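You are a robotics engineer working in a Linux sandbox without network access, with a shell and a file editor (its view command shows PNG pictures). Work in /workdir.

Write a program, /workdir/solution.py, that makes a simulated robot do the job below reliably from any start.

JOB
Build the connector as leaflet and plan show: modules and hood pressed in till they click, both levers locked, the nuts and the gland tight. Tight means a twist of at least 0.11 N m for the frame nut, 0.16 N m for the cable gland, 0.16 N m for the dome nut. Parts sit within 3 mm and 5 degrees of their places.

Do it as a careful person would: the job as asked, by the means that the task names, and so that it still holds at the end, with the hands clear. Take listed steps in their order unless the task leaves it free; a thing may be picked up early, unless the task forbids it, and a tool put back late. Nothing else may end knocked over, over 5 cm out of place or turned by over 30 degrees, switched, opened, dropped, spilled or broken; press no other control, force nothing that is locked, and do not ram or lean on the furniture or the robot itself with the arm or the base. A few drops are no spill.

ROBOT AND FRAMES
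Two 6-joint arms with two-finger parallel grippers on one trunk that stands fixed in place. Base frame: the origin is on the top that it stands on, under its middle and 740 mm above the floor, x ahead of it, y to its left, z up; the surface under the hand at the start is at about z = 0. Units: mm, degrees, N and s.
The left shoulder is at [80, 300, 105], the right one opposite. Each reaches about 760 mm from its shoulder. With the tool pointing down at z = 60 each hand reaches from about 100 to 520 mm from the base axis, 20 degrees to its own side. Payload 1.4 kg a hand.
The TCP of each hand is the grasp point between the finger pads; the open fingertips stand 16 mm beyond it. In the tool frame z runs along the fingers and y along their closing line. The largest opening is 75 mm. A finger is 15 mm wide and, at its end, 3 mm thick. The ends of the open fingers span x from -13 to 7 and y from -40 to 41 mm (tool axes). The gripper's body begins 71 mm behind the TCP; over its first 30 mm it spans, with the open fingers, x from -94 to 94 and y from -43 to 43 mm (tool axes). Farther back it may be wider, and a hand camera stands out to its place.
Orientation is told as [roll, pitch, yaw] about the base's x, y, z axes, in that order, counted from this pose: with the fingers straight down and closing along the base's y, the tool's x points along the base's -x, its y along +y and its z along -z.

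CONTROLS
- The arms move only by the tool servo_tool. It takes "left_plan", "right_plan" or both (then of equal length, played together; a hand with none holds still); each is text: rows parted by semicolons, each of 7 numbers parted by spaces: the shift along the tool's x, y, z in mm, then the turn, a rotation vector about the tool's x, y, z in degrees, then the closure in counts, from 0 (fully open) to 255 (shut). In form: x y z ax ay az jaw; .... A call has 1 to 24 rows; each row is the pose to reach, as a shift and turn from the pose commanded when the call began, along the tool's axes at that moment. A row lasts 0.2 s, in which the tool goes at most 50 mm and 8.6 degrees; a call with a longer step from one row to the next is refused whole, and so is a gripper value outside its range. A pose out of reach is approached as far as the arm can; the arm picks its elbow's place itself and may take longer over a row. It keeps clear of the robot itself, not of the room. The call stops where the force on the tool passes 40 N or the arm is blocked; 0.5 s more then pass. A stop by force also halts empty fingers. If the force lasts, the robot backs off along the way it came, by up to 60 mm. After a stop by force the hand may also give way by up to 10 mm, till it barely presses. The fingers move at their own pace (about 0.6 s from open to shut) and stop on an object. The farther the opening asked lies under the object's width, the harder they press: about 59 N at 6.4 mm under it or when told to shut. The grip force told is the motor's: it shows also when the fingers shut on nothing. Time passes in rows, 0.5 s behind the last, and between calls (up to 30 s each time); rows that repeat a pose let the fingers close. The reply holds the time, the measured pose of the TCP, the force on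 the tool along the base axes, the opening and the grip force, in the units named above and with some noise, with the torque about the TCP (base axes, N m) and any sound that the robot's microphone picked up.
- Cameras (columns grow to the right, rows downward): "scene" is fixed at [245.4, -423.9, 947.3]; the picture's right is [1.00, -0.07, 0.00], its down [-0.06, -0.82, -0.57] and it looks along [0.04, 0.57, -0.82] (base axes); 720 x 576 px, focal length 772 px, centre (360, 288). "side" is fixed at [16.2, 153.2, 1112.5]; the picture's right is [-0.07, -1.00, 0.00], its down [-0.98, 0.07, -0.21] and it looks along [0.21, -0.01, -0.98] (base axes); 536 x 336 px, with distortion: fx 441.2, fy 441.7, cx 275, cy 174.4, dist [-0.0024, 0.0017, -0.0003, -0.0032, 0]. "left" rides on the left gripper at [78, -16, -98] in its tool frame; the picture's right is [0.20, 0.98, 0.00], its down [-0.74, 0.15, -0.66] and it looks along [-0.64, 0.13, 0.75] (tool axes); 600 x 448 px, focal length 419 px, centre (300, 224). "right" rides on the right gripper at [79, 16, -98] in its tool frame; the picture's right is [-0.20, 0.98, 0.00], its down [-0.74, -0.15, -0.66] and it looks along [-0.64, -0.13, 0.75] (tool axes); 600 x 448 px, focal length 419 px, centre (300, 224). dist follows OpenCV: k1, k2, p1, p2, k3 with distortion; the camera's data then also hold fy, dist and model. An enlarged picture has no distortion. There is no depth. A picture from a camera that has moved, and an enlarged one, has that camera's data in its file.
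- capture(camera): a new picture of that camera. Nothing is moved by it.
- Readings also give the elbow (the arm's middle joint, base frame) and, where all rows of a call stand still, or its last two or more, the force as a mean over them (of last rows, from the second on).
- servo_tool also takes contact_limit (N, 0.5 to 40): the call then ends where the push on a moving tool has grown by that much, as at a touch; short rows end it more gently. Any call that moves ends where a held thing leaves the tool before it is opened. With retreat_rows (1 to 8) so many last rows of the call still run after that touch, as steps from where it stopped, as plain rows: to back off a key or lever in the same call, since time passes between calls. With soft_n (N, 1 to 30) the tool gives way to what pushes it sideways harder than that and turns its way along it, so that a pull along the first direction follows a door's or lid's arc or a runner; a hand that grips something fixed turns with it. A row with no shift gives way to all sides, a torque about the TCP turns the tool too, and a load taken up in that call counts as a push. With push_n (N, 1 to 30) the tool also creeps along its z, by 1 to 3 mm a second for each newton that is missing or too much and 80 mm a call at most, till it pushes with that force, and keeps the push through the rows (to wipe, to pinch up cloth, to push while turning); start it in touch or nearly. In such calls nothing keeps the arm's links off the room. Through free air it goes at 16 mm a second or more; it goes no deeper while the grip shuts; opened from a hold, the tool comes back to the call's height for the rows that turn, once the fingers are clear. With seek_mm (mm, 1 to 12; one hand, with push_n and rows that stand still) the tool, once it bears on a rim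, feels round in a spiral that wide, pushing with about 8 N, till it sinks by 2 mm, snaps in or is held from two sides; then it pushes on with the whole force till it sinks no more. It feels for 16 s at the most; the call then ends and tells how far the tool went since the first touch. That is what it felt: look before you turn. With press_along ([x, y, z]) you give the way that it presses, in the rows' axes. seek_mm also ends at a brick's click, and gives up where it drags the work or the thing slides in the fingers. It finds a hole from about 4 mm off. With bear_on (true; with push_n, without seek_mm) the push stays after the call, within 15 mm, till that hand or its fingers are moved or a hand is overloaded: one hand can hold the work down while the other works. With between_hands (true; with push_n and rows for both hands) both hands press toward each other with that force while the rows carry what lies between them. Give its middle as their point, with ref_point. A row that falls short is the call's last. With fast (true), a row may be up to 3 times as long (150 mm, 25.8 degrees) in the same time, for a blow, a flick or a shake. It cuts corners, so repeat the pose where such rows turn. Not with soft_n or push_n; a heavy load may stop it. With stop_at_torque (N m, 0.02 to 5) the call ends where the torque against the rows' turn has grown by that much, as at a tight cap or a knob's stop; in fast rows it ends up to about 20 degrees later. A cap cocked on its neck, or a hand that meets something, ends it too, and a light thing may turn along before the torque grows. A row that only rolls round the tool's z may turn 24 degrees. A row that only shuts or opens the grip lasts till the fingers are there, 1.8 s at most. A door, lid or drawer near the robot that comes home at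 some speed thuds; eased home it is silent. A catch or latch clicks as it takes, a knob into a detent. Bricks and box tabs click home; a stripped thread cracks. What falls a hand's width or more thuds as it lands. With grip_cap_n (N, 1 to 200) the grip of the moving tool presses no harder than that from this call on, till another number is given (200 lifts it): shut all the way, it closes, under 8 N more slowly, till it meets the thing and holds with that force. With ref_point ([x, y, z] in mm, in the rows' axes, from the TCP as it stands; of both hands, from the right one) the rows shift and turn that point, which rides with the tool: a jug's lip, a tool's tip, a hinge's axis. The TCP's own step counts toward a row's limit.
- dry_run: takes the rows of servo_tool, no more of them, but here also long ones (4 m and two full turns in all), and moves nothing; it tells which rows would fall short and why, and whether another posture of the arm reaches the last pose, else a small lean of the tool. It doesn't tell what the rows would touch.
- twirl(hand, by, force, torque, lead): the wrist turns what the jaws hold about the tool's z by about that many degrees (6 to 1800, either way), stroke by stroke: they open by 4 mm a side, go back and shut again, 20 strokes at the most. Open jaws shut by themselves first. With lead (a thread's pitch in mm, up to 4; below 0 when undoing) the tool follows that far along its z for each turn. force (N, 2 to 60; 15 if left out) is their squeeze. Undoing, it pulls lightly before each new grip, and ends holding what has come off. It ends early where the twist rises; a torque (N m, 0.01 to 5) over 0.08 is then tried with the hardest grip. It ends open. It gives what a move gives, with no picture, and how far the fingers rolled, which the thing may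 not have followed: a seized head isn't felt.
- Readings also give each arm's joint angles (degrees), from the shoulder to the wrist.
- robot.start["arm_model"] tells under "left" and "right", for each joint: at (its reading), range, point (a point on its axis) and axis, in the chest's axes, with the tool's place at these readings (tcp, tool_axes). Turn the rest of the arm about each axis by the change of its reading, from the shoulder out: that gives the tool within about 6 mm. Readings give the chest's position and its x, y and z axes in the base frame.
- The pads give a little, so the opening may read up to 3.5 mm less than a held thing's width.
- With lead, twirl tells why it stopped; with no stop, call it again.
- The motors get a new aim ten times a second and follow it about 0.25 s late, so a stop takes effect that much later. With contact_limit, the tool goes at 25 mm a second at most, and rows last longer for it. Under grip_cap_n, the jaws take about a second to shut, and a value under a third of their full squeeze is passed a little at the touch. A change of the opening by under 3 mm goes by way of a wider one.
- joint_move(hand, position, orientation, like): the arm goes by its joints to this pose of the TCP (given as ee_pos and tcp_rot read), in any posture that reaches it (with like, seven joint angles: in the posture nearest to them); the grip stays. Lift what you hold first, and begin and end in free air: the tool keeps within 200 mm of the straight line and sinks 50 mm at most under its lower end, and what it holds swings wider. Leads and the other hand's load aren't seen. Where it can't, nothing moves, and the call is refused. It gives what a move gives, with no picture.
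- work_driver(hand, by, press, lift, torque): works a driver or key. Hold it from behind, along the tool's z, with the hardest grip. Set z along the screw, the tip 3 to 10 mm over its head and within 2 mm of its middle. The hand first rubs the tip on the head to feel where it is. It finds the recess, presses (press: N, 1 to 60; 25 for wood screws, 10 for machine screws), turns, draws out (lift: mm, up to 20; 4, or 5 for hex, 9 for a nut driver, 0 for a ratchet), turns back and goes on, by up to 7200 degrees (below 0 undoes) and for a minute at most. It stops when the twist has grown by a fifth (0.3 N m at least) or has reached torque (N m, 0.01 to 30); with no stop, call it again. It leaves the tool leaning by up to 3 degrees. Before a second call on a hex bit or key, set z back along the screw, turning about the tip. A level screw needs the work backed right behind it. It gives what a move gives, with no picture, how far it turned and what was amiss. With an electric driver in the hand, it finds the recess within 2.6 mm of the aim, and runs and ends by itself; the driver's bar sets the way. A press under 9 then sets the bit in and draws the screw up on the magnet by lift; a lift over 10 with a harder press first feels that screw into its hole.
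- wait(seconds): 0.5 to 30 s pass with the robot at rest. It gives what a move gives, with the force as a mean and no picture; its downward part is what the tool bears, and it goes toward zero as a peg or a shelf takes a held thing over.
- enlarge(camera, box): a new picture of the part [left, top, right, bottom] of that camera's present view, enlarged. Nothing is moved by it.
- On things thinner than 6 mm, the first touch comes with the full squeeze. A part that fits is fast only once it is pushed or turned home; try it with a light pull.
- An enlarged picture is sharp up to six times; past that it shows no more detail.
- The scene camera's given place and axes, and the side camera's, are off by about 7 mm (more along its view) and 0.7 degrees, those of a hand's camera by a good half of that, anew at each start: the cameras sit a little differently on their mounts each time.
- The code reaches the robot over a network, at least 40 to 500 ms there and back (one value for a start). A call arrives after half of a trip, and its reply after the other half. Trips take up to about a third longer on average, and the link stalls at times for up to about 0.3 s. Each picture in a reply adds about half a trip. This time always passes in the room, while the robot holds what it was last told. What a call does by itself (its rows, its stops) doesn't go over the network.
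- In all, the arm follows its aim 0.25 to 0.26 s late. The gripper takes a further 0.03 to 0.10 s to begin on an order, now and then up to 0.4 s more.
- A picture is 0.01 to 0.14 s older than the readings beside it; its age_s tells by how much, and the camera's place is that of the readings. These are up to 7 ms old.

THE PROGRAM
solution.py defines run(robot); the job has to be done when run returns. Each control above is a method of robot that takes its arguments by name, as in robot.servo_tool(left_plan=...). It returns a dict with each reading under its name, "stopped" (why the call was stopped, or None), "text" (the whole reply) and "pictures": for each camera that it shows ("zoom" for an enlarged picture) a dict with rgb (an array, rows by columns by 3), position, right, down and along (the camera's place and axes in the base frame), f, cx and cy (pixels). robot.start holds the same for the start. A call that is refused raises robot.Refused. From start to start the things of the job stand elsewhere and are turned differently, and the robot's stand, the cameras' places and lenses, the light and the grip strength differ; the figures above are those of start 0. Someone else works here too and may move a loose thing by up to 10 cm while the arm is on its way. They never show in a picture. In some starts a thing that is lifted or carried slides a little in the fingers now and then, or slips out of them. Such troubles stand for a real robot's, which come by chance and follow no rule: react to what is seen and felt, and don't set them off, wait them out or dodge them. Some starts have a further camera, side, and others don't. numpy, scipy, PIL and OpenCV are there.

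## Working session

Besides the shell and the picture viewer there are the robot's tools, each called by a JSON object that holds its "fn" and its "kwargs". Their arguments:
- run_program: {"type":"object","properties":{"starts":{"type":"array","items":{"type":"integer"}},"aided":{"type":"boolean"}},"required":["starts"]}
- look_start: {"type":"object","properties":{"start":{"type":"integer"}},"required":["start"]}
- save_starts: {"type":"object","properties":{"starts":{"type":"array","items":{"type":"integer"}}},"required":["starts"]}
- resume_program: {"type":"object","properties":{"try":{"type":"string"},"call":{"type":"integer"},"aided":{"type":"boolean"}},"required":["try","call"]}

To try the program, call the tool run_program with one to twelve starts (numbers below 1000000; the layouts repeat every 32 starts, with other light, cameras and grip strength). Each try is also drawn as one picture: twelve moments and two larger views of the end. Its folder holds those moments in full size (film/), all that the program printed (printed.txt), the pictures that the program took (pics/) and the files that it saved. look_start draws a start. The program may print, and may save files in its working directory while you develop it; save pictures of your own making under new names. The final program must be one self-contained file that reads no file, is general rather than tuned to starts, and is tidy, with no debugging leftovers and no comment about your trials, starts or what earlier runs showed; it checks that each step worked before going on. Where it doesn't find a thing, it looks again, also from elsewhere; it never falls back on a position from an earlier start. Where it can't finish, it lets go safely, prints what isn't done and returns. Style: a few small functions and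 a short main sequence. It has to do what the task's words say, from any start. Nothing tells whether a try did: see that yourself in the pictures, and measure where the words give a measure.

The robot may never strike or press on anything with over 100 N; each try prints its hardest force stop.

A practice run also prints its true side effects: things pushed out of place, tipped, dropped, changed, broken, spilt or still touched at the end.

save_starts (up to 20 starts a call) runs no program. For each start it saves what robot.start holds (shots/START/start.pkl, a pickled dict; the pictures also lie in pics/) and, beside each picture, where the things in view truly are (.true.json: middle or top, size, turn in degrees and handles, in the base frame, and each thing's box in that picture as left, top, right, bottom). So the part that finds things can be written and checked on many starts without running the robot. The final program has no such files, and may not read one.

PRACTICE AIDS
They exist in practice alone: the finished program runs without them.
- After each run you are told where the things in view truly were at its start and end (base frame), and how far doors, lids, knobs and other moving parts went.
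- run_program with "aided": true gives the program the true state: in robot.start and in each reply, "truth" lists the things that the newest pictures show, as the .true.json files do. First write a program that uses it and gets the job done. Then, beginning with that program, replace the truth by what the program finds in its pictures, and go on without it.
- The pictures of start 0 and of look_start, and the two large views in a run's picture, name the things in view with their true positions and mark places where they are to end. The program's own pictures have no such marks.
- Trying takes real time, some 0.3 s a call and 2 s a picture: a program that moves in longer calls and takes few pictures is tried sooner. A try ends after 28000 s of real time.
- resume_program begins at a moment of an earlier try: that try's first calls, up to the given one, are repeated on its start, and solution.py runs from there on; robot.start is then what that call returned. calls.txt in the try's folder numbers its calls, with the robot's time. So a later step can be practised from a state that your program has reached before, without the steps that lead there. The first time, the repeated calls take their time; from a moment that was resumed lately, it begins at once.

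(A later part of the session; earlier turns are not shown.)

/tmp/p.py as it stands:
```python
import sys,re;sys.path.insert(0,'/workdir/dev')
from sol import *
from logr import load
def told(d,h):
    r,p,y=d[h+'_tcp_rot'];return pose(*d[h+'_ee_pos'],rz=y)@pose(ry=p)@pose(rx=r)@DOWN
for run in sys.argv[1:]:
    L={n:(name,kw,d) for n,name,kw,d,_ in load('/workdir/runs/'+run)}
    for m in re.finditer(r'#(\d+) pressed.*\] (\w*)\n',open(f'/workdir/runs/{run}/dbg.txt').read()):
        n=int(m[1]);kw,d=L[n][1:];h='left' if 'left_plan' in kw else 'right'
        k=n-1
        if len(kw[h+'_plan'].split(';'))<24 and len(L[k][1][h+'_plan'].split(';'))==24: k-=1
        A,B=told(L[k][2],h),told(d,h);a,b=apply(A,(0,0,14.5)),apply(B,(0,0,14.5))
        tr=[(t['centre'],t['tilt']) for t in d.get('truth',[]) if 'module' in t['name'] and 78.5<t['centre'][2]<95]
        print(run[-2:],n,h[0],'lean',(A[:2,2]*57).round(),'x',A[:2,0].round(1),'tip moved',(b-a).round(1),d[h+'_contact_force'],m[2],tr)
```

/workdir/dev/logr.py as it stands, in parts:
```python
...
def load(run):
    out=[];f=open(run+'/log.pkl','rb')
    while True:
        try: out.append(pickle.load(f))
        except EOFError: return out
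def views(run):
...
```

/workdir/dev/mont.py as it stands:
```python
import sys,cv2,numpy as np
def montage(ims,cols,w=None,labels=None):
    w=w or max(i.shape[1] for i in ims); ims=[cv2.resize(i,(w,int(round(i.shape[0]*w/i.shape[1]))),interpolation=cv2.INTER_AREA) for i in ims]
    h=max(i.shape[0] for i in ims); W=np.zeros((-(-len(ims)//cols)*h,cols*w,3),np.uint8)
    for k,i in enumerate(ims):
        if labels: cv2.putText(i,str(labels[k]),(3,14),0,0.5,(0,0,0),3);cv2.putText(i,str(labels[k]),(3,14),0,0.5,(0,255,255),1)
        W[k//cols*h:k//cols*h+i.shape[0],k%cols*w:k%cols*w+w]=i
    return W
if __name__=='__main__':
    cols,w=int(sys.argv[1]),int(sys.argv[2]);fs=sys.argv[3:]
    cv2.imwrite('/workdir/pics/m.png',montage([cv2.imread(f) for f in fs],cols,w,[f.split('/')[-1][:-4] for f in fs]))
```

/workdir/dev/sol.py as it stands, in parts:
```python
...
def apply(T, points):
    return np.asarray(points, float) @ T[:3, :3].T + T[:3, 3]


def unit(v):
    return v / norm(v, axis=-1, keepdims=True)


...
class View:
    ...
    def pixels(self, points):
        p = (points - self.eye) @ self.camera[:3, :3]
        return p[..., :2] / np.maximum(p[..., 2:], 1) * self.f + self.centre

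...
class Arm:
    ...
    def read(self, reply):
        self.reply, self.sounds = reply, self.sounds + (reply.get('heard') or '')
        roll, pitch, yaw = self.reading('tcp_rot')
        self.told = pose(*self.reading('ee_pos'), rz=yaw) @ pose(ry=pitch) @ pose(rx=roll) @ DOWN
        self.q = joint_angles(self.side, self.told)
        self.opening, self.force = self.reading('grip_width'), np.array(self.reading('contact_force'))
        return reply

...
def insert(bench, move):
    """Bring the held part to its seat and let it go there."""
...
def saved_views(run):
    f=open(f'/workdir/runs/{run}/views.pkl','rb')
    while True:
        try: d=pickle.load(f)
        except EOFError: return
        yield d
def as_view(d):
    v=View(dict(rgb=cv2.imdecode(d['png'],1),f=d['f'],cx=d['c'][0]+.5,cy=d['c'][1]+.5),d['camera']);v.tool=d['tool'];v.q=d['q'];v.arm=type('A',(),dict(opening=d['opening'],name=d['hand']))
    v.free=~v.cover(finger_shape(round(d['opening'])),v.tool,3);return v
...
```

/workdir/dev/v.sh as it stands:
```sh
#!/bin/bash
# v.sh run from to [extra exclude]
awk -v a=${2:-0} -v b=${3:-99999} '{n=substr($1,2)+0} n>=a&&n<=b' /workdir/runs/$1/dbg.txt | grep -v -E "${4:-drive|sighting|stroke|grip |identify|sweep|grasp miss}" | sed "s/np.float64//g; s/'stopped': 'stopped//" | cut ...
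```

```bash
cd /workdir && sed -i "s/if len(kw\[h+'_plan'\].split(';'))<24 and len(L\[k\]\[1\]\[h+'_plan'\].split(';'))==24: k-=1/if len(kw[h+'_plan'].split(';'))<24 and len(L[k][1].get(h+'_plan','').split(';'))==24: k-=1/" /tmp/p.py; for r in 042_start0 043_start35 043_start37 043_start40 043_start43 043_start44; do python3 /tmp/p.py $r 2>&1 | cut -c1-220; done
```

```text
Traceback (most recent call last):
  File "/tmp/p.py", line 11, in <module>
    if len(kw[h+'_plan'].split(';'))<24 and len(L[k][1].get(h+'_plan','').split(';'))==24: k-=1
           ~~^^^^^^^^^^^
KeyError: 'right_plan'
35 498 r lean [ 6. -0.] x [-1.   0.1] tip moved [ -3.8  -0.3 -10.4] [-0.4, 0.3, 21.1]  [([281.0, -253.0, 84.0], 7)]
35 508 r lean [ 5. -0.] x [-1.   0.1] tip moved [ -0.1   0.8 -14.8] [1.9, -1.2, 23.1] snap []
35 547 r lean [ 6. -0.] x [-1.   0.1] tip moved [ -2.2  -1.2 -13.3] [1.2, 1.0, 22.6]  [([282.0, -236.0, 82.0], 5)]
35 557 r lean [ 6. -0.] x [-1.   0.1] tip moved [ -1.3  -1.9 -16.1] [1.4, 0.5, 21.7] snap []
35 599 r lean [ 6. -1.] x [-1.   0.1] tip moved [-3.4 -1.5 -9.2] [-0.3, 1.0, 19.7]  [([281.0, -219.0, 84.0], 7)]
35 609 r lean [ 6. -0.] x [-1.   0.1] tip moved [  2.1  -1.1 -17.1] [-0.1, -1.0, 21.1] snap []
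35 650 r lean [ 5. -1.] x [-1.   0.1] tip moved [ -6.2  -1.6 -12.9] [0.5, -0.7, 17.8]  [([282.0, -202.0, 82.0], 5)]
35 660 r lean [ 5. -1.] x [-1.   0.1] tip moved [ -4.4  -3.3 -13.5] [2.2, 0.4, 23.5]  [([282.0, -202.0, 82.0], 6)]
35 669 r lean [ 5. -1.] x [-1.   0.1] tip moved [ -3.   -1.3 -21. ] [0.6, -0.6, 26.8] snap []
35 710 r lean [ 6. -1.] x [-1.   0.1] tip moved [ -2.2   0.2 -12.9] [-0.4, -0.1, 16.8]  [([282.0, -184.0, 83.0], 5)]
35 720 r lean [ 6. -1.] x [-1.   0.1] tip moved [ -4.8  -3.8 -15.1] [1.8, -0.9, 24.5]  [([282.0, -185.0, 82.0], 6)]
35 730 r lean [ 6. -1.] x [-1.   0.1] tip moved [ -5.4  -4.5 -17.8] [2.8, 2.0, 30.1]  [([282.0, -185.0, 82.0], 6)]
35 740 r lean [ 5. -1.] x [-1.   0.1] tip moved [ -3.9  -2.7 -12.9] [0.5, 1.1, 17.2]  [([282.0, -185.0, 82.0], 5)]
35 750 r lean [ 5. -1.] x [-1.   0.1] tip moved [ -0.4  -1.  -16.9] [1.9, -0.6, 21.5] snap []
35 839 r lean [ 6. -1.] x [-1.   0.1] tip moved [ -3.4  -1.1 -11.5] [0.0, 0.4, 17.3]  [([282.0, -168.0, 84.0], 6)]
35 848 r lean [ 5. -1.] x [-1.   0.1] tip moved [  3.4  -0.7 -17.2] [0.6, -1.8, 20.5] snap []
37 521 r lean [10. -1.] x [-1. -0.] tip moved [ -2.5  -1.2 -13. ] [-0.4, 0.6, 17.1]  [([282.0, -53.0, 82.0], 5)]
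37 531 r lean [10. -1.] x [-1. -0.] tip moved [  0.2  -0.8 -16.3] [0.5, -1.1, 20.8] snap []
37 573 r lean [10. -1.] x [-1. -0.] tip moved [ -4.8  -2.2 -12.1] [1.9, 0.9, 19.0]  [([281.0, -37.0, 84.0], 7)]
37 583 r lean [10. -1.] x [-1. -0.] tip moved [  0.8  -0.3 -19.3] [1.4, -0.6, 20.3] snap []
37 643 r lean [11. -0.] x [-1. -0.] tip moved [ -2.2  -2.4 -12.6] [0.7, 1.0, 18.4]  [([281.0, -19.0, 84.0], 6)]
37 652 r lean [11. -0.] x [-1. -0.] tip moved [  2.8   1.1 -17.4] [-0.7, -0.9, 20.4] snap []
37 691 r lean [10. -0.] x [-1. -0.] tip moved [ -1.1   2.4 -13.5] [-1.6, -2.8, 15.2]  [([282.0, -1.0, 82.0], 4)]
37 701 r lean [10. -1.] x [-1. -0.] tip moved [ -0.7  -2.5 -17.8] [0.6, 1.3, 20.6] snap []
37 742 r lean [18. -1.] x [-0.9 -0. ] tip moved [ -1.8   0.  -10.6] [-0.7, -0.2, 16.9]  [([281.0, 16.0, 84.0], 7)]
37 752 r lean [18. -0.] x [-0.9 -0. ] tip moved [ -4.   -2.4 -14.6] [-0.9, -1.6, 23.2]  [([281.0, 15.0, 84.0], 7)]
37 761 r lean [18. -0.] x [-0.9 -0. ] tip moved [ -6.8  -3.5 -20.8] [0.3, -1.1, 27.3]  [([281.0, 15.0, 83.0], 8)]
37 770 r lean [18. -0.] x [-0.9 -0. ] tip moved [ -2.6  -1.2 -12.1] [1.1, 0.1, 17.3]  [([281.0, 15.0, 84.0], 6)]
37 780 r lean [18. -0.] x [-0.9 -0. ] tip moved [ -4.6  -0.3 -15.3] [-0.1, 1.0, 23.8]  [([281.0, 15.0, 83.0], 7)]
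37 790 r lean [19. -0.] x [-0.9 -0. ] tip moved [ -7.5  -5.5 -18.8] [-0.3, -2.9, 25.8]  [([281.0, 15.0, 83.0], 8)]
37 800 r lean [18. -1.] x [-0.9 -0. ] tip moved [ -3.4  -2.8 -12.5] [-2.3, -1.4, 16.1]  [([281.0, 15.0, 83.0], 6)]
37 809 r lean [18. -0.] x [-0.9 -0. ] tip moved [ -3.9  -1.4 -16.1] [-0.8, -1.5, 23.9]  [([281.0, 15.0, 83.0], 6)]
37 819 r lean [19. -0.] x [-0.9 -0. ] tip moved [ -5.2  -4.2 -20.2] [0.1, 0.2, 26.6]  [([281.0, 15.0, 82.0], 7)]
37 829 r lean [18. -0.] x [-0.9 -0. ] tip moved [ -3.7  -1.2 -12.1] [1.1, 1.4, 16.9]  [([281.0, 15.0, 83.0], 5)]
37 839 r lean [18. -1.] x [-0.9 -0. ] tip moved [ -5.1  -5.5 -15.3] [-0.3, 0.2, 22.4]  [([281.0, 15.0, 82.0], 7)]
37 849 r lean [18. -1.] x [-0.9 -0. ] tip moved [ -7.6  -6.  -20.2] [-2.0, -2.3, 26.0]  [([281.0, 15.0, 82.0], 7)]
37 859 r lean [18. -1.] x [-0.9 -0. ] tip moved [ -4.   -2.2 -12.8] [-1.3, -0.9, 16.8]  [([281.0, 15.0, 82.0], 5)]
37 869 r lean [19. -1.] x [-0.9 -0. ] tip moved [ -5.2  -4.4 -15.4] [-0.6, -2.7, 21.6]  [([281.0, 15.0, 82.0], 6)]
37 879 r lean [18. -1.] x [-0.9 -0. ] tip moved [ -7.5  -6.9 -18.9] [-0.6, -1.2, 26.5]  [([281.0, 14.0, 82.0], 7)]
37 889 r lean [18. -1.] x [-0.9 -0. ] tip moved [ -3.4  -2.7 -12.8] [0.4, 1.4, 17.4]  [([281.0, 15.0, 82.0], 5)]
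37 899 r lean [18. -0.] x [-0.9 -0. ] tip moved [ -5.7  -3.4 -17.6] [-0.3, 0.1, 21.6]  [([281.0, 15.0, 82.0], 6)]
37 909 r lean [18. -0.] x [-0.9 -0. ] tip moved [ -7.   -3.9 -20.5] [0.2, -0.9, 25.8]  [([281.0, 15.0, 82.0], 7)]
40 1344 r lean [ 8. -1.] x [-1.  0.] tip moved [ -2.5   3.  -12.4] [0.7, 1.4, 20.2]  [([281.0, -52.0, 84.0], 7)]
40 1354 r lean [ 8. -2.] x [-1.  0.] tip moved [ -0.2  -3.6 -17.8] [0.5, 0.0, 20.5] snap []
40 1396 r lean [ 8. -2.] x [-1.  0.] tip moved [ -1.   -1.  -13.9] [-0.8, 1.0, 20.1]  [([282.0, -35.0, 82.0], 4)]
40 1405 r lean [ 8. -1.] x [-1.  0.] tip moved [  0.   -4.  -18.6] [1.8, 1.3, 21.8] snap []
40 1444 r lean [ 7. -2.] x [-1.  0.] tip moved [ -1.8  -0.5 -12.9] [0.6, -1.4, 15.7]  [([282.0, -18.0, 82.0], 4)]
40 1453 r lean [ 7. -1.] x [-1.  0.] tip moved [  0.9  -2.  -18.9] [0.4, 0.0, 23.8] snap []
40 1491 r lean [16. -1.] x [-1.  0.] tip moved [ -3.3   0.4 -12.2] [0.6, 0.8, 18.0]  [([281.0, -1.0, 83.0], 5)]
40 1501 r lean [16. -2.] x [-1.  0.] tip moved [ -3.1  -5.  -13.4] [-1.6, -1.7, 21.3]  [([281.0, -2.0, 82.0], 6)]
40 1510 r lean [16. -1.] x [-1.  0.] tip moved [ -3.5  -3.  -23.2] [0.8, 0.5, 26.4] snap []
40 1554 r lean [16. -1.] x [-1.  0.] tip moved [ -5.   -3.4 -13.5] [-1.3, -0.2, 18.8]  [([281.0, 15.0, 83.0], 6)]
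40 1563 r lean [16. -2.] x [-1.  0.] tip moved [ -6.4  -6.7 -16. ] [-1.2, -1.4, 22.6]  [([281.0, 15.0, 83.0], 7)]
40 1572 r lean [16. -2.] x [-1.  0.] tip moved [ -6.   -5.3 -19.3] [1.6, 0.0, 27.6]  [([281.0, 15.0, 82.0], 7)]
40 1582 r lean [16. -2.] x [-1.  0.] tip moved [ -4.2  -4.1 -11.9] [-0.8, -1.5, 17.5]  [([281.0, 15.0, 82.0], 5)]
40 1592 r lean [16. -1.] x [-1.  0.] tip moved [ -2.2  -3.8 -20.2] [-1.0, 0.2, 22.7] snap []
40 1633 r lean [ 9. -1.] x [ 1. -0.] tip moved [ -6.5  -0.6 -14.2] [-1.6, 0.0, 18.0]  [([281.0, 33.0, 84.0], 7)]
40 1642 r lean [ 9. -2.] x [ 1. -0.] tip moved [ -8.8  -6.7 -17.7] [-0.1, 0.0, 22.7]  [([281.0, 32.0, 83.0], 7)]
40 1652 r lean [ 9. -2.] x [ 1. -0.] tip moved [ -7.7  -8.3 -21.7] [-1.2, -1.0, 27.7]  [([281.0, 32.0, 82.0], 7)]
40 1661 r lean [ 9. -2.] x [ 1. -0.] tip moved [ -7.9  -3.9 -15.6] [-0.4, 1.2, 19.0]  [([281.0, 32.0, 82.0], 6)]
40 1670 r lean [ 9. -1.] x [ 1. -0.] tip moved [ -9.5  -6.8 -18.7] [-0.6, -0.5, 24.0]  [([281.0, 32.0, 82.0], 6)]
43 496 r lean [-1.  3.] x [-1.  0.] tip moved [  2.8  -0.5 -18.7] [-0.3, 0.0, 14.9] snap []
43 533 r lean [-1.  3.] x [-1.  0.] tip moved [  1.1  -0.5 -18.8] [2.8, 0.9, 17.1] snap []
43 574 r lean [-1.  3.] x [-1.  0.] tip moved [  3.    1.2 -18.2] [1.9, 0.5, 15.1] snap []
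43 611 r lean [-2.  3.] x [-1.  0.] tip moved [  3.7   0.9 -19.5] [-0.4, 0.3, 14.0] snap []
43 648 r lean [7. 3.] x [-1.  0.] tip moved [ -4.1  -2.7 -14. ] [1.1, 0.3, 17.6]  [([281.0, -85.0, 84.0], 7)]
43 657 r lean [7. 2.] x [-1.  0.] tip moved [  1.9  -1.4 -19.4] [0.3, 0.0, 20.3] snap []
43 737 r lean [7. 3.] x [-1.  0.] tip moved [ -3.4  -1.1 -15. ] [1.1, 0.1, 18.3]  [([282.0, -67.0, 82.0], 5)]
43 746 r lean [6. 3.] x [-1.  0.] tip moved [ -0.4  -3.5 -19.5] [0.7, -0.1, 20.8] snap []
44 445 l lean [ 1. -0.] x [-1.  0.] tip moved [  2.5  -1.  -17.9] [-0.4, 0.1, 13.1] snap []
44 483 l lean [ 0. -0.] x [-1.  0.] tip moved [  3.2   0.  -17.8] [-0.4, 0.0, 13.5] snap []
44 536 l lean [ 0. -0.] x [-1.  0.] tip moved [  3.   -0.7 -18.2] [0.7, 1.3, 15.0] snap []
44 576 l lean [-0. -0.] x [-1.  0.] tip moved [  2.1  -0.1 -19.3] [2.6, -0.1, 16.3] snap []
44 685 l lean [0. 0.] x [-1.  0.] tip moved [  5.5   0.1 -18.7] [1.8, -1.3, 15.1]  []
44 695 l lean [-0. -0.] x [-1.  0.] tip moved [  6.4  -0.4 -19.4] [2.1, -0.4, 20.3]  []
44 737 l lean [-0. -0.] x [-1.  0.] tip moved [  3.3  -0.1 -19. ] [1.5, 0.9, 15.2] snap []
```

```bash
cd /workdir && dev/v.sh 043_start40 1600 1720 'drive|sighting|stroke|grip |identify|sweep|grasp miss|work' | cut -c1-140 | head -40; echo; dev/v.sh 043_start44 580 700 'drive|sighting|stroke|grip |sweep|grasp miss|work' | cut -c1-140
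```

```text
#1606 gripped 30.00 30.60 [-0.03 -0.39 0.69 -0.11 -0.02 0.04] [-0.20 0.60 -0.80]
#1609 load power module 0.77 [0.90 -0.11 0.24 -0.09 -0.93 0.07] 30.00
#1613 load power module 0.77 [0.29 -0.12 -0.45 0.00 0.49 0.07] 30.00
#1619 lower 33.00 33.09 [-0.10 -1.78 33.1 -0.15 0.06 -0.10] [0.30 1.20 1.50]
#1620 lower 27.00 25.03 [0.10 0.90 25.0 0.06 0.35 0.06] [2.30 1.40 1.40]
#1621 lower 21.00 21.84 [-0.39 0.04 21.8 0.06 0.35 -0.04] [2.20 1.70 1.00]
#1622 lower 15.00 16.97 [0.64 0.35 17.0 -0.16 -0.34 0.01] [2.90 3.80 2.20]
#1623 lower 9.00 10.55 [1.99 -1.21 10.6 -0.27 -0.74 -0.01] [0.80 3.40 2.10]
#1626 seated power module 0.60 [0.33 -0.05 10.9 -0.21 0.73 0.87]
#1629 seated power module 0.31 [0.24 0.10 10.9 -0.18 0.48 0.92]
#1633 pressed [-5.19 0.49 -4.48 -0.12 -1.37 -0.39] [-1.60 0.00 18.0] 
#1638 seated power module 0.38 [0.20 0.32 16.0 -0.55 0.34 0.31]
#1642 pressed [-7.88 5.76 -0.25 -1.07 -2.06 -0.17] [-0.10 0.00 22.7] 
#1647 seated power module 0.41 [0.10 0.07 0.82 -0.12 0.18 0.05]
#1652 pressed [-7.98 6.08 3.67 -1.35 -2.37 -0.14] [-1.20 -1.00 27.7] 
#1654 TROUBLE the power module does not click in
#1657 seated power module 0.41 [0.14 -0.00 0.40 0.00 0.27 0.19]
#1661 pressed [-6.73 3.35 -2.70 -0.31 -1.96 -0.25] [-0.40 1.20 19.0] 
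#1666 seated power module 0.42 [0.16 0.04 0.30 -0.07 0.28 0.14]
#1670 pressed [-8.35 6.52 0.36 -0.93 -2.06 -0.23] [-0.60 -0.50 24.0] 
#1675 seated power module 0.41 [0.04 0.05 0.45 -0.08 0.07 -0.01]
#1675 CHECKPOINT 11 clock 4486.50 cpu 337.44
#1675 move hood True hood left (50.2, 60.2) 18.22 18.00 [293.1 -13.6 59.5]
#1680 part hood 0.68 [0.51 2.43 0.88 0.40 0.00 0.24]
#1688 gripped 50.50 50.20 [0.24 -0.42 -0.12 -0.19 0.39 0.03] [0.80 -1.30 0.00]
#1692 load hood 0.32 [-0.21 -0.77 -0.62 -0.08 -0.14 -0.39] 50.50
#1700 lower 34.00 36.22 [0.40 0.10 36.2 -0.04 -0.02 0.32] [1.00 -1.90 -2.30]
#1701 lower 27.00 26.08 [0.14 0.51 26.1 0.06 0.07 -0.00] [2.40 -1.60 -1.40]
#1702 lower 20.00 19.60 [-0.54 1.04 19.6 0.25 0.28 -0.05] [1.00 -2.00 -1.80]
#1703 lower 13.00 13.14 [-0.02 -0.87 13.1 -0.13 -0.03 -0.08] [1.70 -2.00 -1.10]
#1704 lower 6.00 7.09 [-0.25 1.45 7.09 0.16 -0.01 0.03] [0.80 -1.10 -2.20]
#1705 lower -1.00 1.01 [-0.19 2.14 1.01 0.17 -0.11 0.06] [0.10 0.40 -0.70]
#1708 seated hood 0.62 [0.18 0.31 0.73 -0.13 0.18 -0.45]
#1711 seated hood 0.44 [0.18 0.02 0.05 -0.27 -0.77 -0.37]
#1711 CHECKPOINT 12 clock 4552.00 cpu 340.68

#581 part air module 1.09 [-0.65 2.25 2.46 -0.16 -0.51 0.29]
#586 gripped 35.00 35.80 [-0.03 0.60 0.12 0.04 -0.19 0.19] [-0.40 0.20 0.80]
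#590 load air module 1.17 [0.43 -0.69 0.23 0.02 0.28 -0.13] 35.00
#594 move air module False air module left (30.6, 40.6) 36.00 54.00 [119.0 667.4 0.00]
#597 part air module 1.08 [-0.29 0.98 0.64 -0.16 0.02 0.09]
#605 gripped 30.00 30.60 [0.51 1.06 0.88 -0.31 0.20 -0.34] [-0.80 -0.10 -1.00]
#608 load air module 1.11 [0.95 -0.49 -0.13 -0.61 -5.82 0.57] 30.00
#613 move air module True air module left (30.6, 40.6) 0.00 0.00 [279.3 265.0 71.0]
#616 part air module 0.73 [-0.56 -0.18 38.0 179.7 -2.11 1.50]
#616 move air module False air module left (30.6, 40.6) 54.96 36.00 [136.9 667.4 7.05]
#619 part air module 1.13 [2.95 0.49 35.6 -179.6 2.17 3.02]
#619 move air module True air module left (30.6, 40.6) 2.88 0.00 [279.3 265.0 71.0]
#622 part air module 0.73 [-2.71 0.75 -0.25 -0.30 1.67 -1.46]
#628 gripped 29.90 30.60 [0.18 0.90 -0.14 0.05 0.19 -0.14] [-0.60 0.80 0.20]
#632 load air module 0.67 [0.60 -0.07 0.43 0.21 -0.65 -0.16] 29.90
#636 load air module 0.65 [-0.10 -0.04 35.9 180.0 -0.08 0.10] 29.90
#636 TROUBLE the air module has shifted in the fingers
#641 move air module False air module left (30.6, 40.6) 56.23 36.00 [136.9 667.4 7.05]
#644 part air module 0.50 [1.59 -0.67 36.0 -179.9 0.62 -0.72]
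#644 move air module True air module left (30.6, 40.6) 1.77 0.00 [279.3 265.0 71.0]
#647 part air module 0.76 [-1.26 0.52 32.5 179.8 -0.06 -0.70]
#647 move air module False air module left (30.6, 40.6) 55.33 36.00 [136.9 667.4 7.05]
#650 part air module 1.14 [2.55 0.53 36.0 -179.7 2.07 2.50]
#650 move air module True air module left (30.6, 40.6) 2.92 0.00 [279.3 265.0 71.0]
#653 part air module 0.75 [-2.66 0.54 -0.09 -0.37 1.66 -1.48]
#662 gripped 30.00 30.60 [0.17 -0.45 0.75 0.01 -0.16 -0.01] [0.00 -1.30 -0.60]
#666 load air module 0.67 [0.12 -0.04 0.95 0.19 -0.38 -0.05] 30.00
#668 load air module 0.66 [-0.20 -0.12 0.30 0.08 -0.08 0.16] 30.00
#672 lower 33.00 32.44 [-0.53 -0.62 32.4 -0.30 0.06 -0.18] [0.90 -2.30 -0.60]
#673 lower 27.00 26.92 [-0.62 0.41 26.9 0.10 0.26 0.42] [-1.30 -0.30 -0.90]
#674 lower 21.00 22.21 [-0.03 0.71 22.2 0.10 0.26 -0.18] [0.70 0.20 1.20]
#675 lower 15.00 14.11 [-0.71 0.03 14.1 -0.11 -0.25 -0.18] [0.40 -0.10 0.70]
#676 lower 9.00 8.79 [0.28 0.51 8.79 0.20 -0.04 0.12] [1.20 -0.30 -0.90]
#679 seated air module 0.38 [0.01 -0.04 -0.10 0.04 -0.20 0.38]
#682 seated air module 0.56 [0.02 -0.10 0.14 0.54 -0.13 0.19]
#685 pressed [-5.75 -0.24 1.77 0.26 -0.41 -0.22] [1.80 -1.30 15.1] 
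#690 seated air module 0.55 [0.00 -0.15 0.10 0.43 -0.19 0.24]
#695 pressed [-7.37 -0.25 2.17 -0.06 -1.04 -0.09] [2.10 -0.40 20.3] 
#700 seated air module 0.54 [-0.00 -0.15 -0.14 0.44 -0.16 0.38]
#700 CHECKPOINT 10 clock 1407.00 cpu 123.57
#700 move power module True power module left (30.6, 40.6) 0.51 0.00 [279.1 248.0 71.0]
```

```bash
cd /workdir && ls runs/043_start44 | grep -v '^s0\|^ck' ; ls runs/043_start44/s06[0-9]*; python3 dev/mont.py 4 400 runs/043_start44/s0608_load.jpg runs/043_start44/s0616_part.jpg runs/043_start44/s0619_part.jpg runs/043_start44/s0622_part.jpg runs/043_start44/s0632_load.jpg runs/043_start44/s0636_load.jpg runs/043_start44/s0679_seated.jpg runs/043_start44/s0700_seated.jpg; python3 - <<'E'
import sys;sys.path.insert(0,'/workdir/dev')
from logr import load
last=None
for n,name,kw,d,_ in load('/workdir/runs/043_start44'):
    if 570<n<740 and 'truth' in d:
        s=[(t['name'],t['centre'],t['tilt']) for t in d['truth'] if 'air' in t['name']]
        if n in (581,590,597,608,616,622,632,679,700,737): print(n,s)
E
```

```text
calls.txt
dbg.txt
film
film.png
log.pkl
pics
printed.txt
s1039_seated.jpg
s1039_work.jpg
solution.py
views.pkl
runs/043_start44/s0608_load.jpg
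runs/043_start44/s0616_part.jpg
runs/043_start44/s0619_part.jpg
runs/043_start44/s0622_part.jpg
runs/043_start44/s0632_load.jpg
runs/043_start44/s0632_work.jpg
runs/043_start44/s0636_load.jpg
runs/043_start44/s0644_part.jpg
runs/043_start44/s0647_part.jpg
runs/043_start44/s0650_part.jpg
runs/043_start44/s0653_part.jpg
runs/043_start44/s0666_load.jpg
runs/043_start44/s0666_work.jpg
runs/043_start44/s0668_load.jpg
runs/043_start44/s0668_work.jpg
runs/043_start44/s0679_seated.jpg
runs/043_start44/s0679_work.jpg
runs/043_start44/s0682_seated.jpg
runs/043_start44/s0682_work.jpg
runs/043_start44/s0690_seated.jpg
runs/043_start44/s0690_work.jpg
581 [('air module', [204.0, 327.0, 7.0], 90), ('air module', [283.0, 316.0, 78.0], 0)]
590 [('air module', [136.0, 559.0, 52.0], 90), ('air module', [283.0, 316.0, 78.0], 0)]
597 [('air module', [135.0, 557.0, 7.0], 90), ('air module', [283.0, 316.0, 78.0], 0)]
608 [('air module', [120.0, 661.0, 60.0], 178), ('air module', [283.0, 316.0, 78.0], 0)]
616 [('air module', [121.0, 664.0, 18.0], 180), ('air module', [283.0, 316.0, 78.0], 0)]
622 [('air module', [121.0, 664.0, 18.0], 180), ('air module', [283.0, 316.0, 78.0], 0)]
632 [('air module', [285.0, 264.0, 136.0], 179), ('air module', [283.0, 316.0, 78.0], 0)]
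679 [('air module', [283.0, 265.0, 78.0], 180), ('air module', [283.0, 316.0, 78.0], 0)]
700 [('air module', [282.0, 265.0, 78.0], 180), ('air module', [283.0, 316.0, 78.0], 0)]
737 [('air module', [282.0, 265.0, 78.0], 180), ('air module', [283.0, 316.0, 78.0], 0)]
```

View /workdir/pics/m.png

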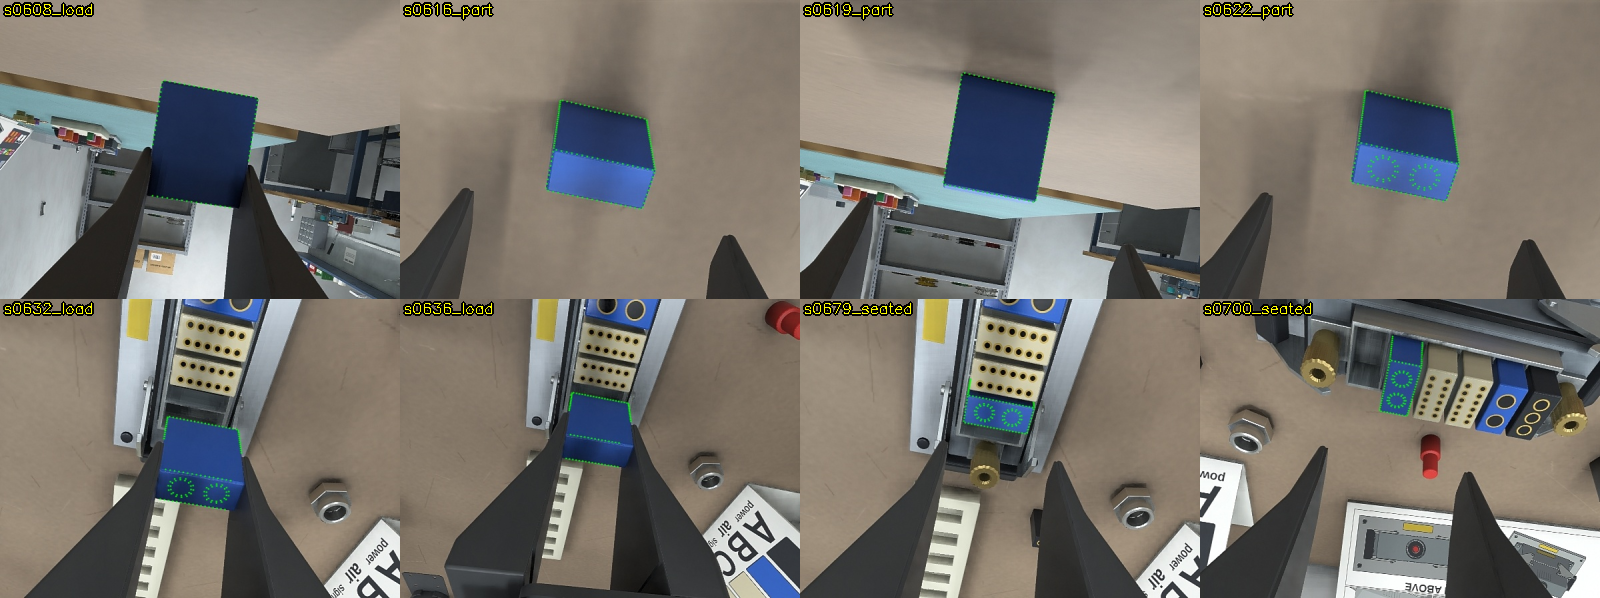

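```bash
cd /workdir && cat dev/t_id.py | head -60; cat dev/logr.py; ls runs/*/views.pkl | wc -l; du -sh runs; df -h /workdir | tail -1; python3 - <<'E'
import sys;sys.path.insert(0,'/workdir/dev')
from logr import load
for n,name,kw,d,_ in load('/workdir/runs/043_start44'):
    if n==581: print([t for t in d['truth'] if 'air' in t['name']])
E
grep -E "identify.*air" runs/043_start44/dbg.txt | cut -c1-200
```

```text
"""rerun the recogniser on the saved identify pictures: t_id.py run..."""
import sys;sys.path.insert(0,'/workdir/dev')
from sol import *
import re
from multiprocessing import Pool
cv2.setNumThreads(1)
TR=pickle.load(open('/workdir/truth_all.pkl','rb'))
def one(run):
    lay=int(run.split('start')[1])%32;b=offline(run,'00');out=[]
    W=b.base.pose@inv(true_base(lay));true=[(NAMES.get(t['name'],t['name']),apply(W,t['centre']),t.get('tilt',0)) for t in TR[lay] if NAMES.get(t['name'],t['name']) in KINDS]
    txt=open(f'/workdir/runs/{run}/dbg.txt').read();end=int(re.search(r'#(\d+) CHECKPOINT 00',txt).group(1))
    L={int(m[0]):(eval(m[1]),np.array(m[2].split(),float),float(m[3])) for m in re.findall(r'#(\d+) identify (\[.*?\]) \[(.*?)\] -> (\S+)',txt)}
    b.parts=[];b.fixtures=[t for t in b.fixtures if t.name!='unsurveyed']
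    for d in saved_views(run):
        if d['name']!='identify' or d['n']>end: continue
        v=as_view(d);v.arm=[a for a in b.arms if a.name==d['hand']][0];v.arm.q=d['q'];b.other(v.arm).q=PARKED;mask_arms(b,v);v.hiders=b.obstacles()
        names,point,old=L[d['n']];t=time.process_time();s,k,T=recognise(b,v,[KINDS[n] for n in names],point);t=time.process_time()-t
        err=min([(norm(apply(T,k.middle)-c),tilt) for n,c,tilt in true if n==k.name]);near=min([norm(point-c)/KINDS[n].radius for n,c,_ in true if n in names])
        out.append((run,d['n'],k.name,old,s,err[0],slant(T@DOWN),err[1],near,t))
        cv2.imwrite(f'/tmp/id_{run}_{d["n"]}.jpg',draw(v,[(k.shape,T)]))
    return out
if __name__=='__main__':
    R=sum(Pool(2).map(one,sys.argv[1:],1),[]);pickle.dump(R,open('/tmp/id.pkl','wb'))
    good=[r for r in R if r[5]<9 and abs(r[6]-r[7])<12];bad=[r for r in R if r not in good]
    for k in KINDS: print(k,'good',sorted(round(float(r[4]),2) for r in good if r[2]==k),'bad',sorted(round(float(r[4]),2) for r in bad if r[2]==k)[-4:])
    for r in R:
        if r in bad and (r[4]>.45 or r[8]<.6): print('%s %d %s old %.2f new %.2f err %.0f tilt %.0f/%.0f near %.1f t %.1f'%r)
    print('cpu',sum(r[-1] for r in R)/len(R))
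import pickle,sys,atexit,time,numpy as np
np.set_printoptions(precision=2,suppress=True,linewidth=200)
class Log:
    """wraps the robot, logs every call to log.pkl"""
    def __init__(s,robot):
        s.r=robot;s.start=robot.start;s.Refused=robot.Refused;s.n=0;s.f=open('log.pkl','wb');s.tag='';s.put('start',{},robot.start)
    def put(s,name,kw,r):
        d={k:v for k,v in r.items() if k!='pictures'}
        d['pictures']={c:{k:v for k,v in p.items() if k!='rgb'} for c,p in r.get('pictures',{}).items()}
        pickle.dump((s.n,name,kw,d,s.tag),s.f);s.f.flush();s.last=r;s.clock=r.get('clock',s.__dict__.get('clock',0))
    def __getattr__(s,name):
        def call(**kw):
            s.n+=1
            r=getattr(s.r,name)(**kw);s.put(name,kw,r);return r
        return call
def load(run):
    out=[];f=open(run+'/log.pkl','rb')
    while True:
        try: out.append(pickle.load(f))
        except EOFError: return out
def views(run):
    import cv2,glob
    out=[];last=None
    for n,name,kw,d,tag in load(run):
        if 'left_ee_pos' in d: last=d
        if name=='start': continue
        for c,p in d['pictures'].items():
            out.append(dict(p,n=n,cam=kw.get('camera'),zoom=c=='zoom',file=f'{run}/pics/{n:03d}_{c}.png',read=last,tag=tag,truth=d.get('truth')))
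    fs=sorted([f for f in glob.glob(run+'/pics/*.png') if not f.split('/')[-1].startswith('000_')],key=lambda f:int(f.split('/')[-1].split('_')[0]))
    for v,f in zip(out,fs): v['file']=f
    return out
def rgb(v):
    import cv2
    if 'rgb' not in v: v['rgb']=cv2.imread(v['file'])[:,:,::-1].copy()
    return v
45
3.1G	runs
/dev/vda        252G  4.7G   77G   6% /
[{'name': 'air module', 'centre': [204.0, 327.0, 7.0], 'size': [14.0, 31.0, 36.0], 'yaw': -11.0, 'tilt': 90, 'foot_top_z': [0.0, 14.0]}, {'name': 'air module', 'centre': [283.0, 316.0, 78.0], 'size': [14.0, 31.0, 36.0], 'yaw': -90.0, 'tilt': 0, 'foot_top_z': [60.0, 96.0]}]
#65 identify ['air module'] [206.0 331.5 21.5] -> 1.00 air module -0.03 [218.5 325.9 6.51]
#75 identify ['air module'] [201.0 329.2 5.92] -> 1.10 air module 0.00 [181.3 330.5 5.97]
#88 identify ['air module'] [186.9 46.5 21.5] -> 0.99 air module 1.00 [185.3 44.4 0.48]
```

```bash
cd /workdir && cat > dev/t_end.py <<'E'
"""end-face texture of modules in all saved views"""
import sys,re,glob;sys.path.insert(0,'/workdir/dev')
from sol import *
from logr import load
from multiprocessing import Pool
cv2.setNumThreads(1)
def patch(v,T,z):
    g=np.stack(np.meshgrid(np.arange(-5.25,5.3,.5),np.arange(-13,13.1,.5),[z]),-1)[:,:,0]
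    P=apply(T,g.reshape(-1,3));at=np.float32(v.pixels(P)).reshape(*g.shape[:2],2)
    im=cv2.remap(v.tone,at,None,cv2.INTER_LINEAR);free=cv2.remap(np.uint8(v.free),at,None,cv2.INTER_NEAREST)
    return im,free
def one(run):
    try: txt=open(f'/workdir/runs/{run}/dbg.txt').read()
    except Exception: return []
    L={}
    for m in re.finditer(r'#(\d+) (part|load|seated) (\w+ module) (\S+)',txt): L[int(m[1]),m[2]]=(m[3],float(m[4]))
    for m in re.finditer(r'#(\d+) identify .* -> (\S+) (\w+ module)',txt): L[int(m[1]),'identify']=(m[3],float(m[2]))
    out=[]
    try:
      for d in saved_views(run):
        if (d['n'],d['name']) not in L: continue
        k,s=L[d['n'],d['name']]
        if s<.45 or d['poses'][0] is None: continue
        v=as_view(d);T=d['poses'][0]
        for z,sg in ((35.8,1),(0,-1)):
            c=apply(T,(0,0,z));f=sg*unit(v.eye-c)@T[:3,2]
            if f>.1:
                im,free=patch(v,T,z);out.append(dict(run=run,n=d['n'],what=d['name'],kind=k,score=s,top=sg>0,facing=f,im=im,free=free,scale=v.f/norm(v.eye-c),up=T[2,2]))
    except Exception as e: print(run,e)
    return out
if __name__=='__main__':
    runs=[p.split('/')[-2] for p in sorted(glob.glob('/workdir/runs/*/views.pkl'))]
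    R=sum(Pool(2).map(one,runs,1),[]);pickle.dump(R,open('/tmp/end.pkl','wb'));print(len(R))
E
python3 dev/t_end.py; python3 dev/mont.py 3 500 runs/043_start44/s0065_identify.jpg runs/043_start44/s0075_identify.jpg runs/043_start44/s0581_part.jpg
```

```text
457
```

View /workdir/pics/m.png

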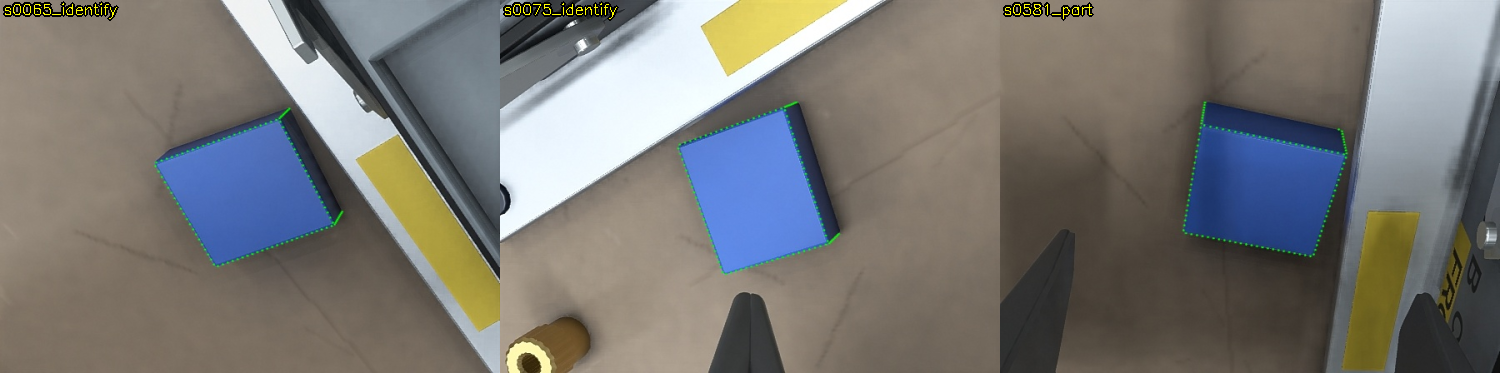

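```bash
cd /workdir && cat > /tmp/e2.py <<'E'
import pickle,numpy as np,cv2
R=pickle.load(open('/tmp/end.pkl','rb'))
def tex(r):
    im=r['im'];hp=im-cv2.GaussianBlur(im,(0,0),5);e=np.sqrt((hp**2).mean(2))
    ok=r['free']>0
    return np.percentile(e[ok],60) if ok.mean()>.4 else -1
for r in R: r['t']=tex(r)
rows=[]
for k in ('power module','air module','signal module'):
    S=sorted([r for r in R if r['kind']==k and r['t']>=0 and r['facing']>.25],key=lambda r:r['t'])
    print(k,len(S),' '.join('%.1f%s'%(r['t'],'' if r['top'] else '*') for r in S[:45]),'... median %.1f'%S[len(S)//2]['t'])
    tiles=[]
    for r in S[:30]:
        t=cv2.resize(np.uint8((r['im']**2/255).clip(0,255))[:,:,::-1],None,fx=2.2,fy=2.2);t=cv2.copyMakeBorder(t,36,2,1,3,cv2.BORDER_CONSTANT)
        for i,s in enumerate(('%.1f'%r['t'],'f%.2f'%r['facing'],r['what'][:5])): cv2.putText(t,s,(0,10+11*i),0,.38,(0,255,255) if r['top'] else (0,0,255),1)
        tiles.append(t)
    rows.append(np.hstack(tiles))
cv2.imwrite('pics/m.png',np.vstack(rows))
E
python3 /tmp/e2.py
```

```text
power module 144 0.5* 0.5* 0.6* 0.6* 0.7* 0.9* 0.9* 1.2* 1.5* 1.9* 2.2* 2.4* 2.4* 2.9* 3.1* 3.5* 3.7* 3.7* 7.1 7.4 7.8* 7.8 8.6 8.8 9.2 10.1 10.5 10.6 11.7 12.1 12.4 12.5 12.5 12.7 13.3 13.3 13.5 13.7 14.3 14.6 14.6 14.8 14.8 14.9 14.9 ... median 20.4
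air module 151 0.5 0.5 0.5 1.2* 1.2 1.2* 1.3* 1.3 2.3 2.3* 2.4 2.4 3.3 3.3* 4.0* 4.0 4.2 4.4 8.4 8.4 8.5 8.6 8.6 8.7 9.2 9.5 9.7 9.8 10.5 10.5 10.6 12.6 12.9 13.2 13.4 13.8 14.4 15.5 15.8 16.3 17.2 17.4 17.5 17.8 17.9 ... median 25.8
signal module 136 7.4 7.6 7.6 7.8 8.0 8.0 8.0 8.2 8.3 8.5 8.6 8.6 8.7 9.4 10.3 10.8 10.9 11.1 11.2 11.2 11.3 11.6 11.7 11.9 11.9 12.4 12.4* 12.8 13.2 13.7 13.9 14.0 14.2 14.6 14.7 14.7 14.8 15.0 15.0 15.0 15.2 15.2 15.2 15.3 15.4 ... median 17.1
```

View /workdir/pics/m.png

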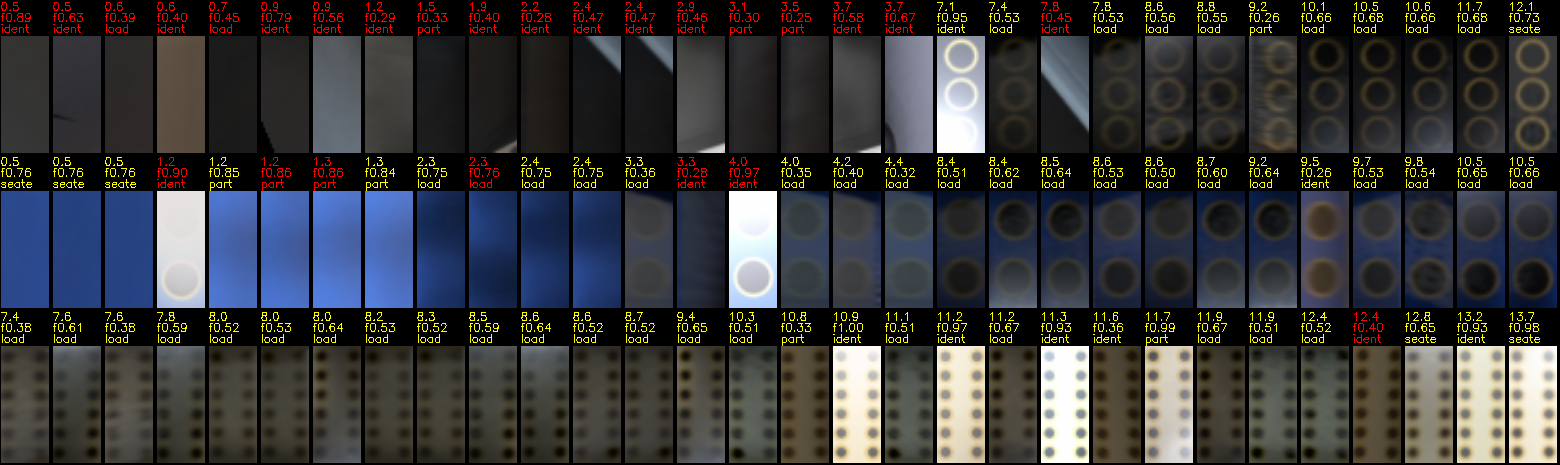

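```bash
cd /workdir && sed -i 's/np.arange(-5.25,5.3,.5),np.arange(-13,13.1,.5)/np.arange(-7,7.1,.5),np.arange(-15,15.1,.5)/' dev/t_end.py && python3 dev/t_end.py && cat > /tmp/e2.py <<'E'
import pickle,numpy as np,cv2
from scipy.spatial.distance import cdist
R=pickle.load(open('/tmp/end.pkl','rb'))
C={'power module':((6, 7.85), [(0, 8.7 * j) for j in (-1, 0, 1)]),'air module':((7.6, 9.3), [(0, 6.54 * j) for j in (1,-1)]),'signal module':((2.3, 4.1), [(3.62 * i, 4.36 * (j - 2.5)) for i in (1,-1) for j in range(6)])}
G=np.stack(np.meshgrid(np.arange(-7,7.1,.5),np.arange(-15,15.1,.5)),-1)
def band(im): im=np.float32(im);return cv2.GaussianBlur(im,(0,0),.8)-cv2.GaussianBlur(im,(0,0),2.5)
def tex(r):
    (d0,d1),at=C[r['kind']];d=2*cdist(G.reshape(-1,2),at).min(1).reshape(G.shape[:2])
    if (r['free']>0).mean()<.5: return -1
    hp=band(r['im'])
    return max(np.abs(cv2.matchTemplate(hp[:,:,c],band(t)[4:-4,4:-4],cv2.TM_CCOEFF_NORMED)).max() for t in (d<d0,(d>d0)&(d<d1)) for c in range(3))
for r in R: r['t']=tex(r)
rows=[]
for k in ('power module','air module','signal module'):
    S=sorted([r for r in R if r['kind']==k and r['t']>=0 and r['facing']>.2],key=lambda r:r['t'])
    print(k,len(S),' '.join('%.2f%s'%(r['t'],'' if r['top'] else '*') for r in S[:45]),'... median %.2f'%S[len(S)//2]['t'])
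    tiles=[]
    for r in S[:30]:
        t=cv2.resize(np.uint8((r['im']**2/255).clip(0,255))[:,:,::-1],None,fx=1.7,fy=1.7);t=cv2.copyMakeBorder(t,36,2,1,3,cv2.BORDER_CONSTANT)
        for i,s in enumerate(('%.2f'%r['t'],'f%.2f'%r['facing'],r['what'][:5])): cv2.putText(t,s,(0,10+11*i),0,.38,(0,255,255) if r['top'] else (0,0,255),1)
        tiles.append(t)
    rows.append(np.hstack(tiles))
cv2.imwrite('pics/m.png',np.vstack(rows))
E
python3 /tmp/e2.py
```

```text
457
power module 147 0.11* 0.17* 0.18* 0.18* 0.19* 0.19* 0.21* 0.21* 0.21* 0.22* 0.22* 0.23* 0.23* 0.24* 0.26* 0.27* 0.28* 0.28* 0.30* 0.32* 0.33* 0.36* 0.46 0.64 0.66 0.66 0.69 0.70 0.71 0.72 0.73 0.73 0.74 0.78 0.78 0.80 0.80 0.82 0.82 0.82 0.83 0.83 0.83 0.84 0.84 ... median 0.92
air module 151 0.22* 0.24 0.24* 0.25 0.26* 0.26 0.27 0.28 0.28 0.28* 0.28 0.32 0.40 0.49 0.58* 0.59 0.61 0.64 0.66 0.67* 0.68 0.68 0.68 0.69 0.71 0.71 0.72 0.73 0.73 0.73 0.73 0.74 0.75 0.76 0.77 0.78 0.78 0.79 0.79 0.79 0.80 0.81 0.81 0.82 0.82 ... median 0.87
signal module 136 0.28* 0.39 0.41 0.52 0.58 0.66 0.74 0.74 0.80 0.82 0.83 0.83 0.85 0.85 0.87 0.87 0.87 0.87 0.87 0.87 0.88 0.88 0.88 0.89 0.89 0.90 0.91 0.91 0.91 0.92* 0.92 0.93 0.93 0.93 0.93 0.93 0.93 0.93 0.94 0.94 0.94 0.94 0.95 0.95 0.95 ... median 0.97
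```

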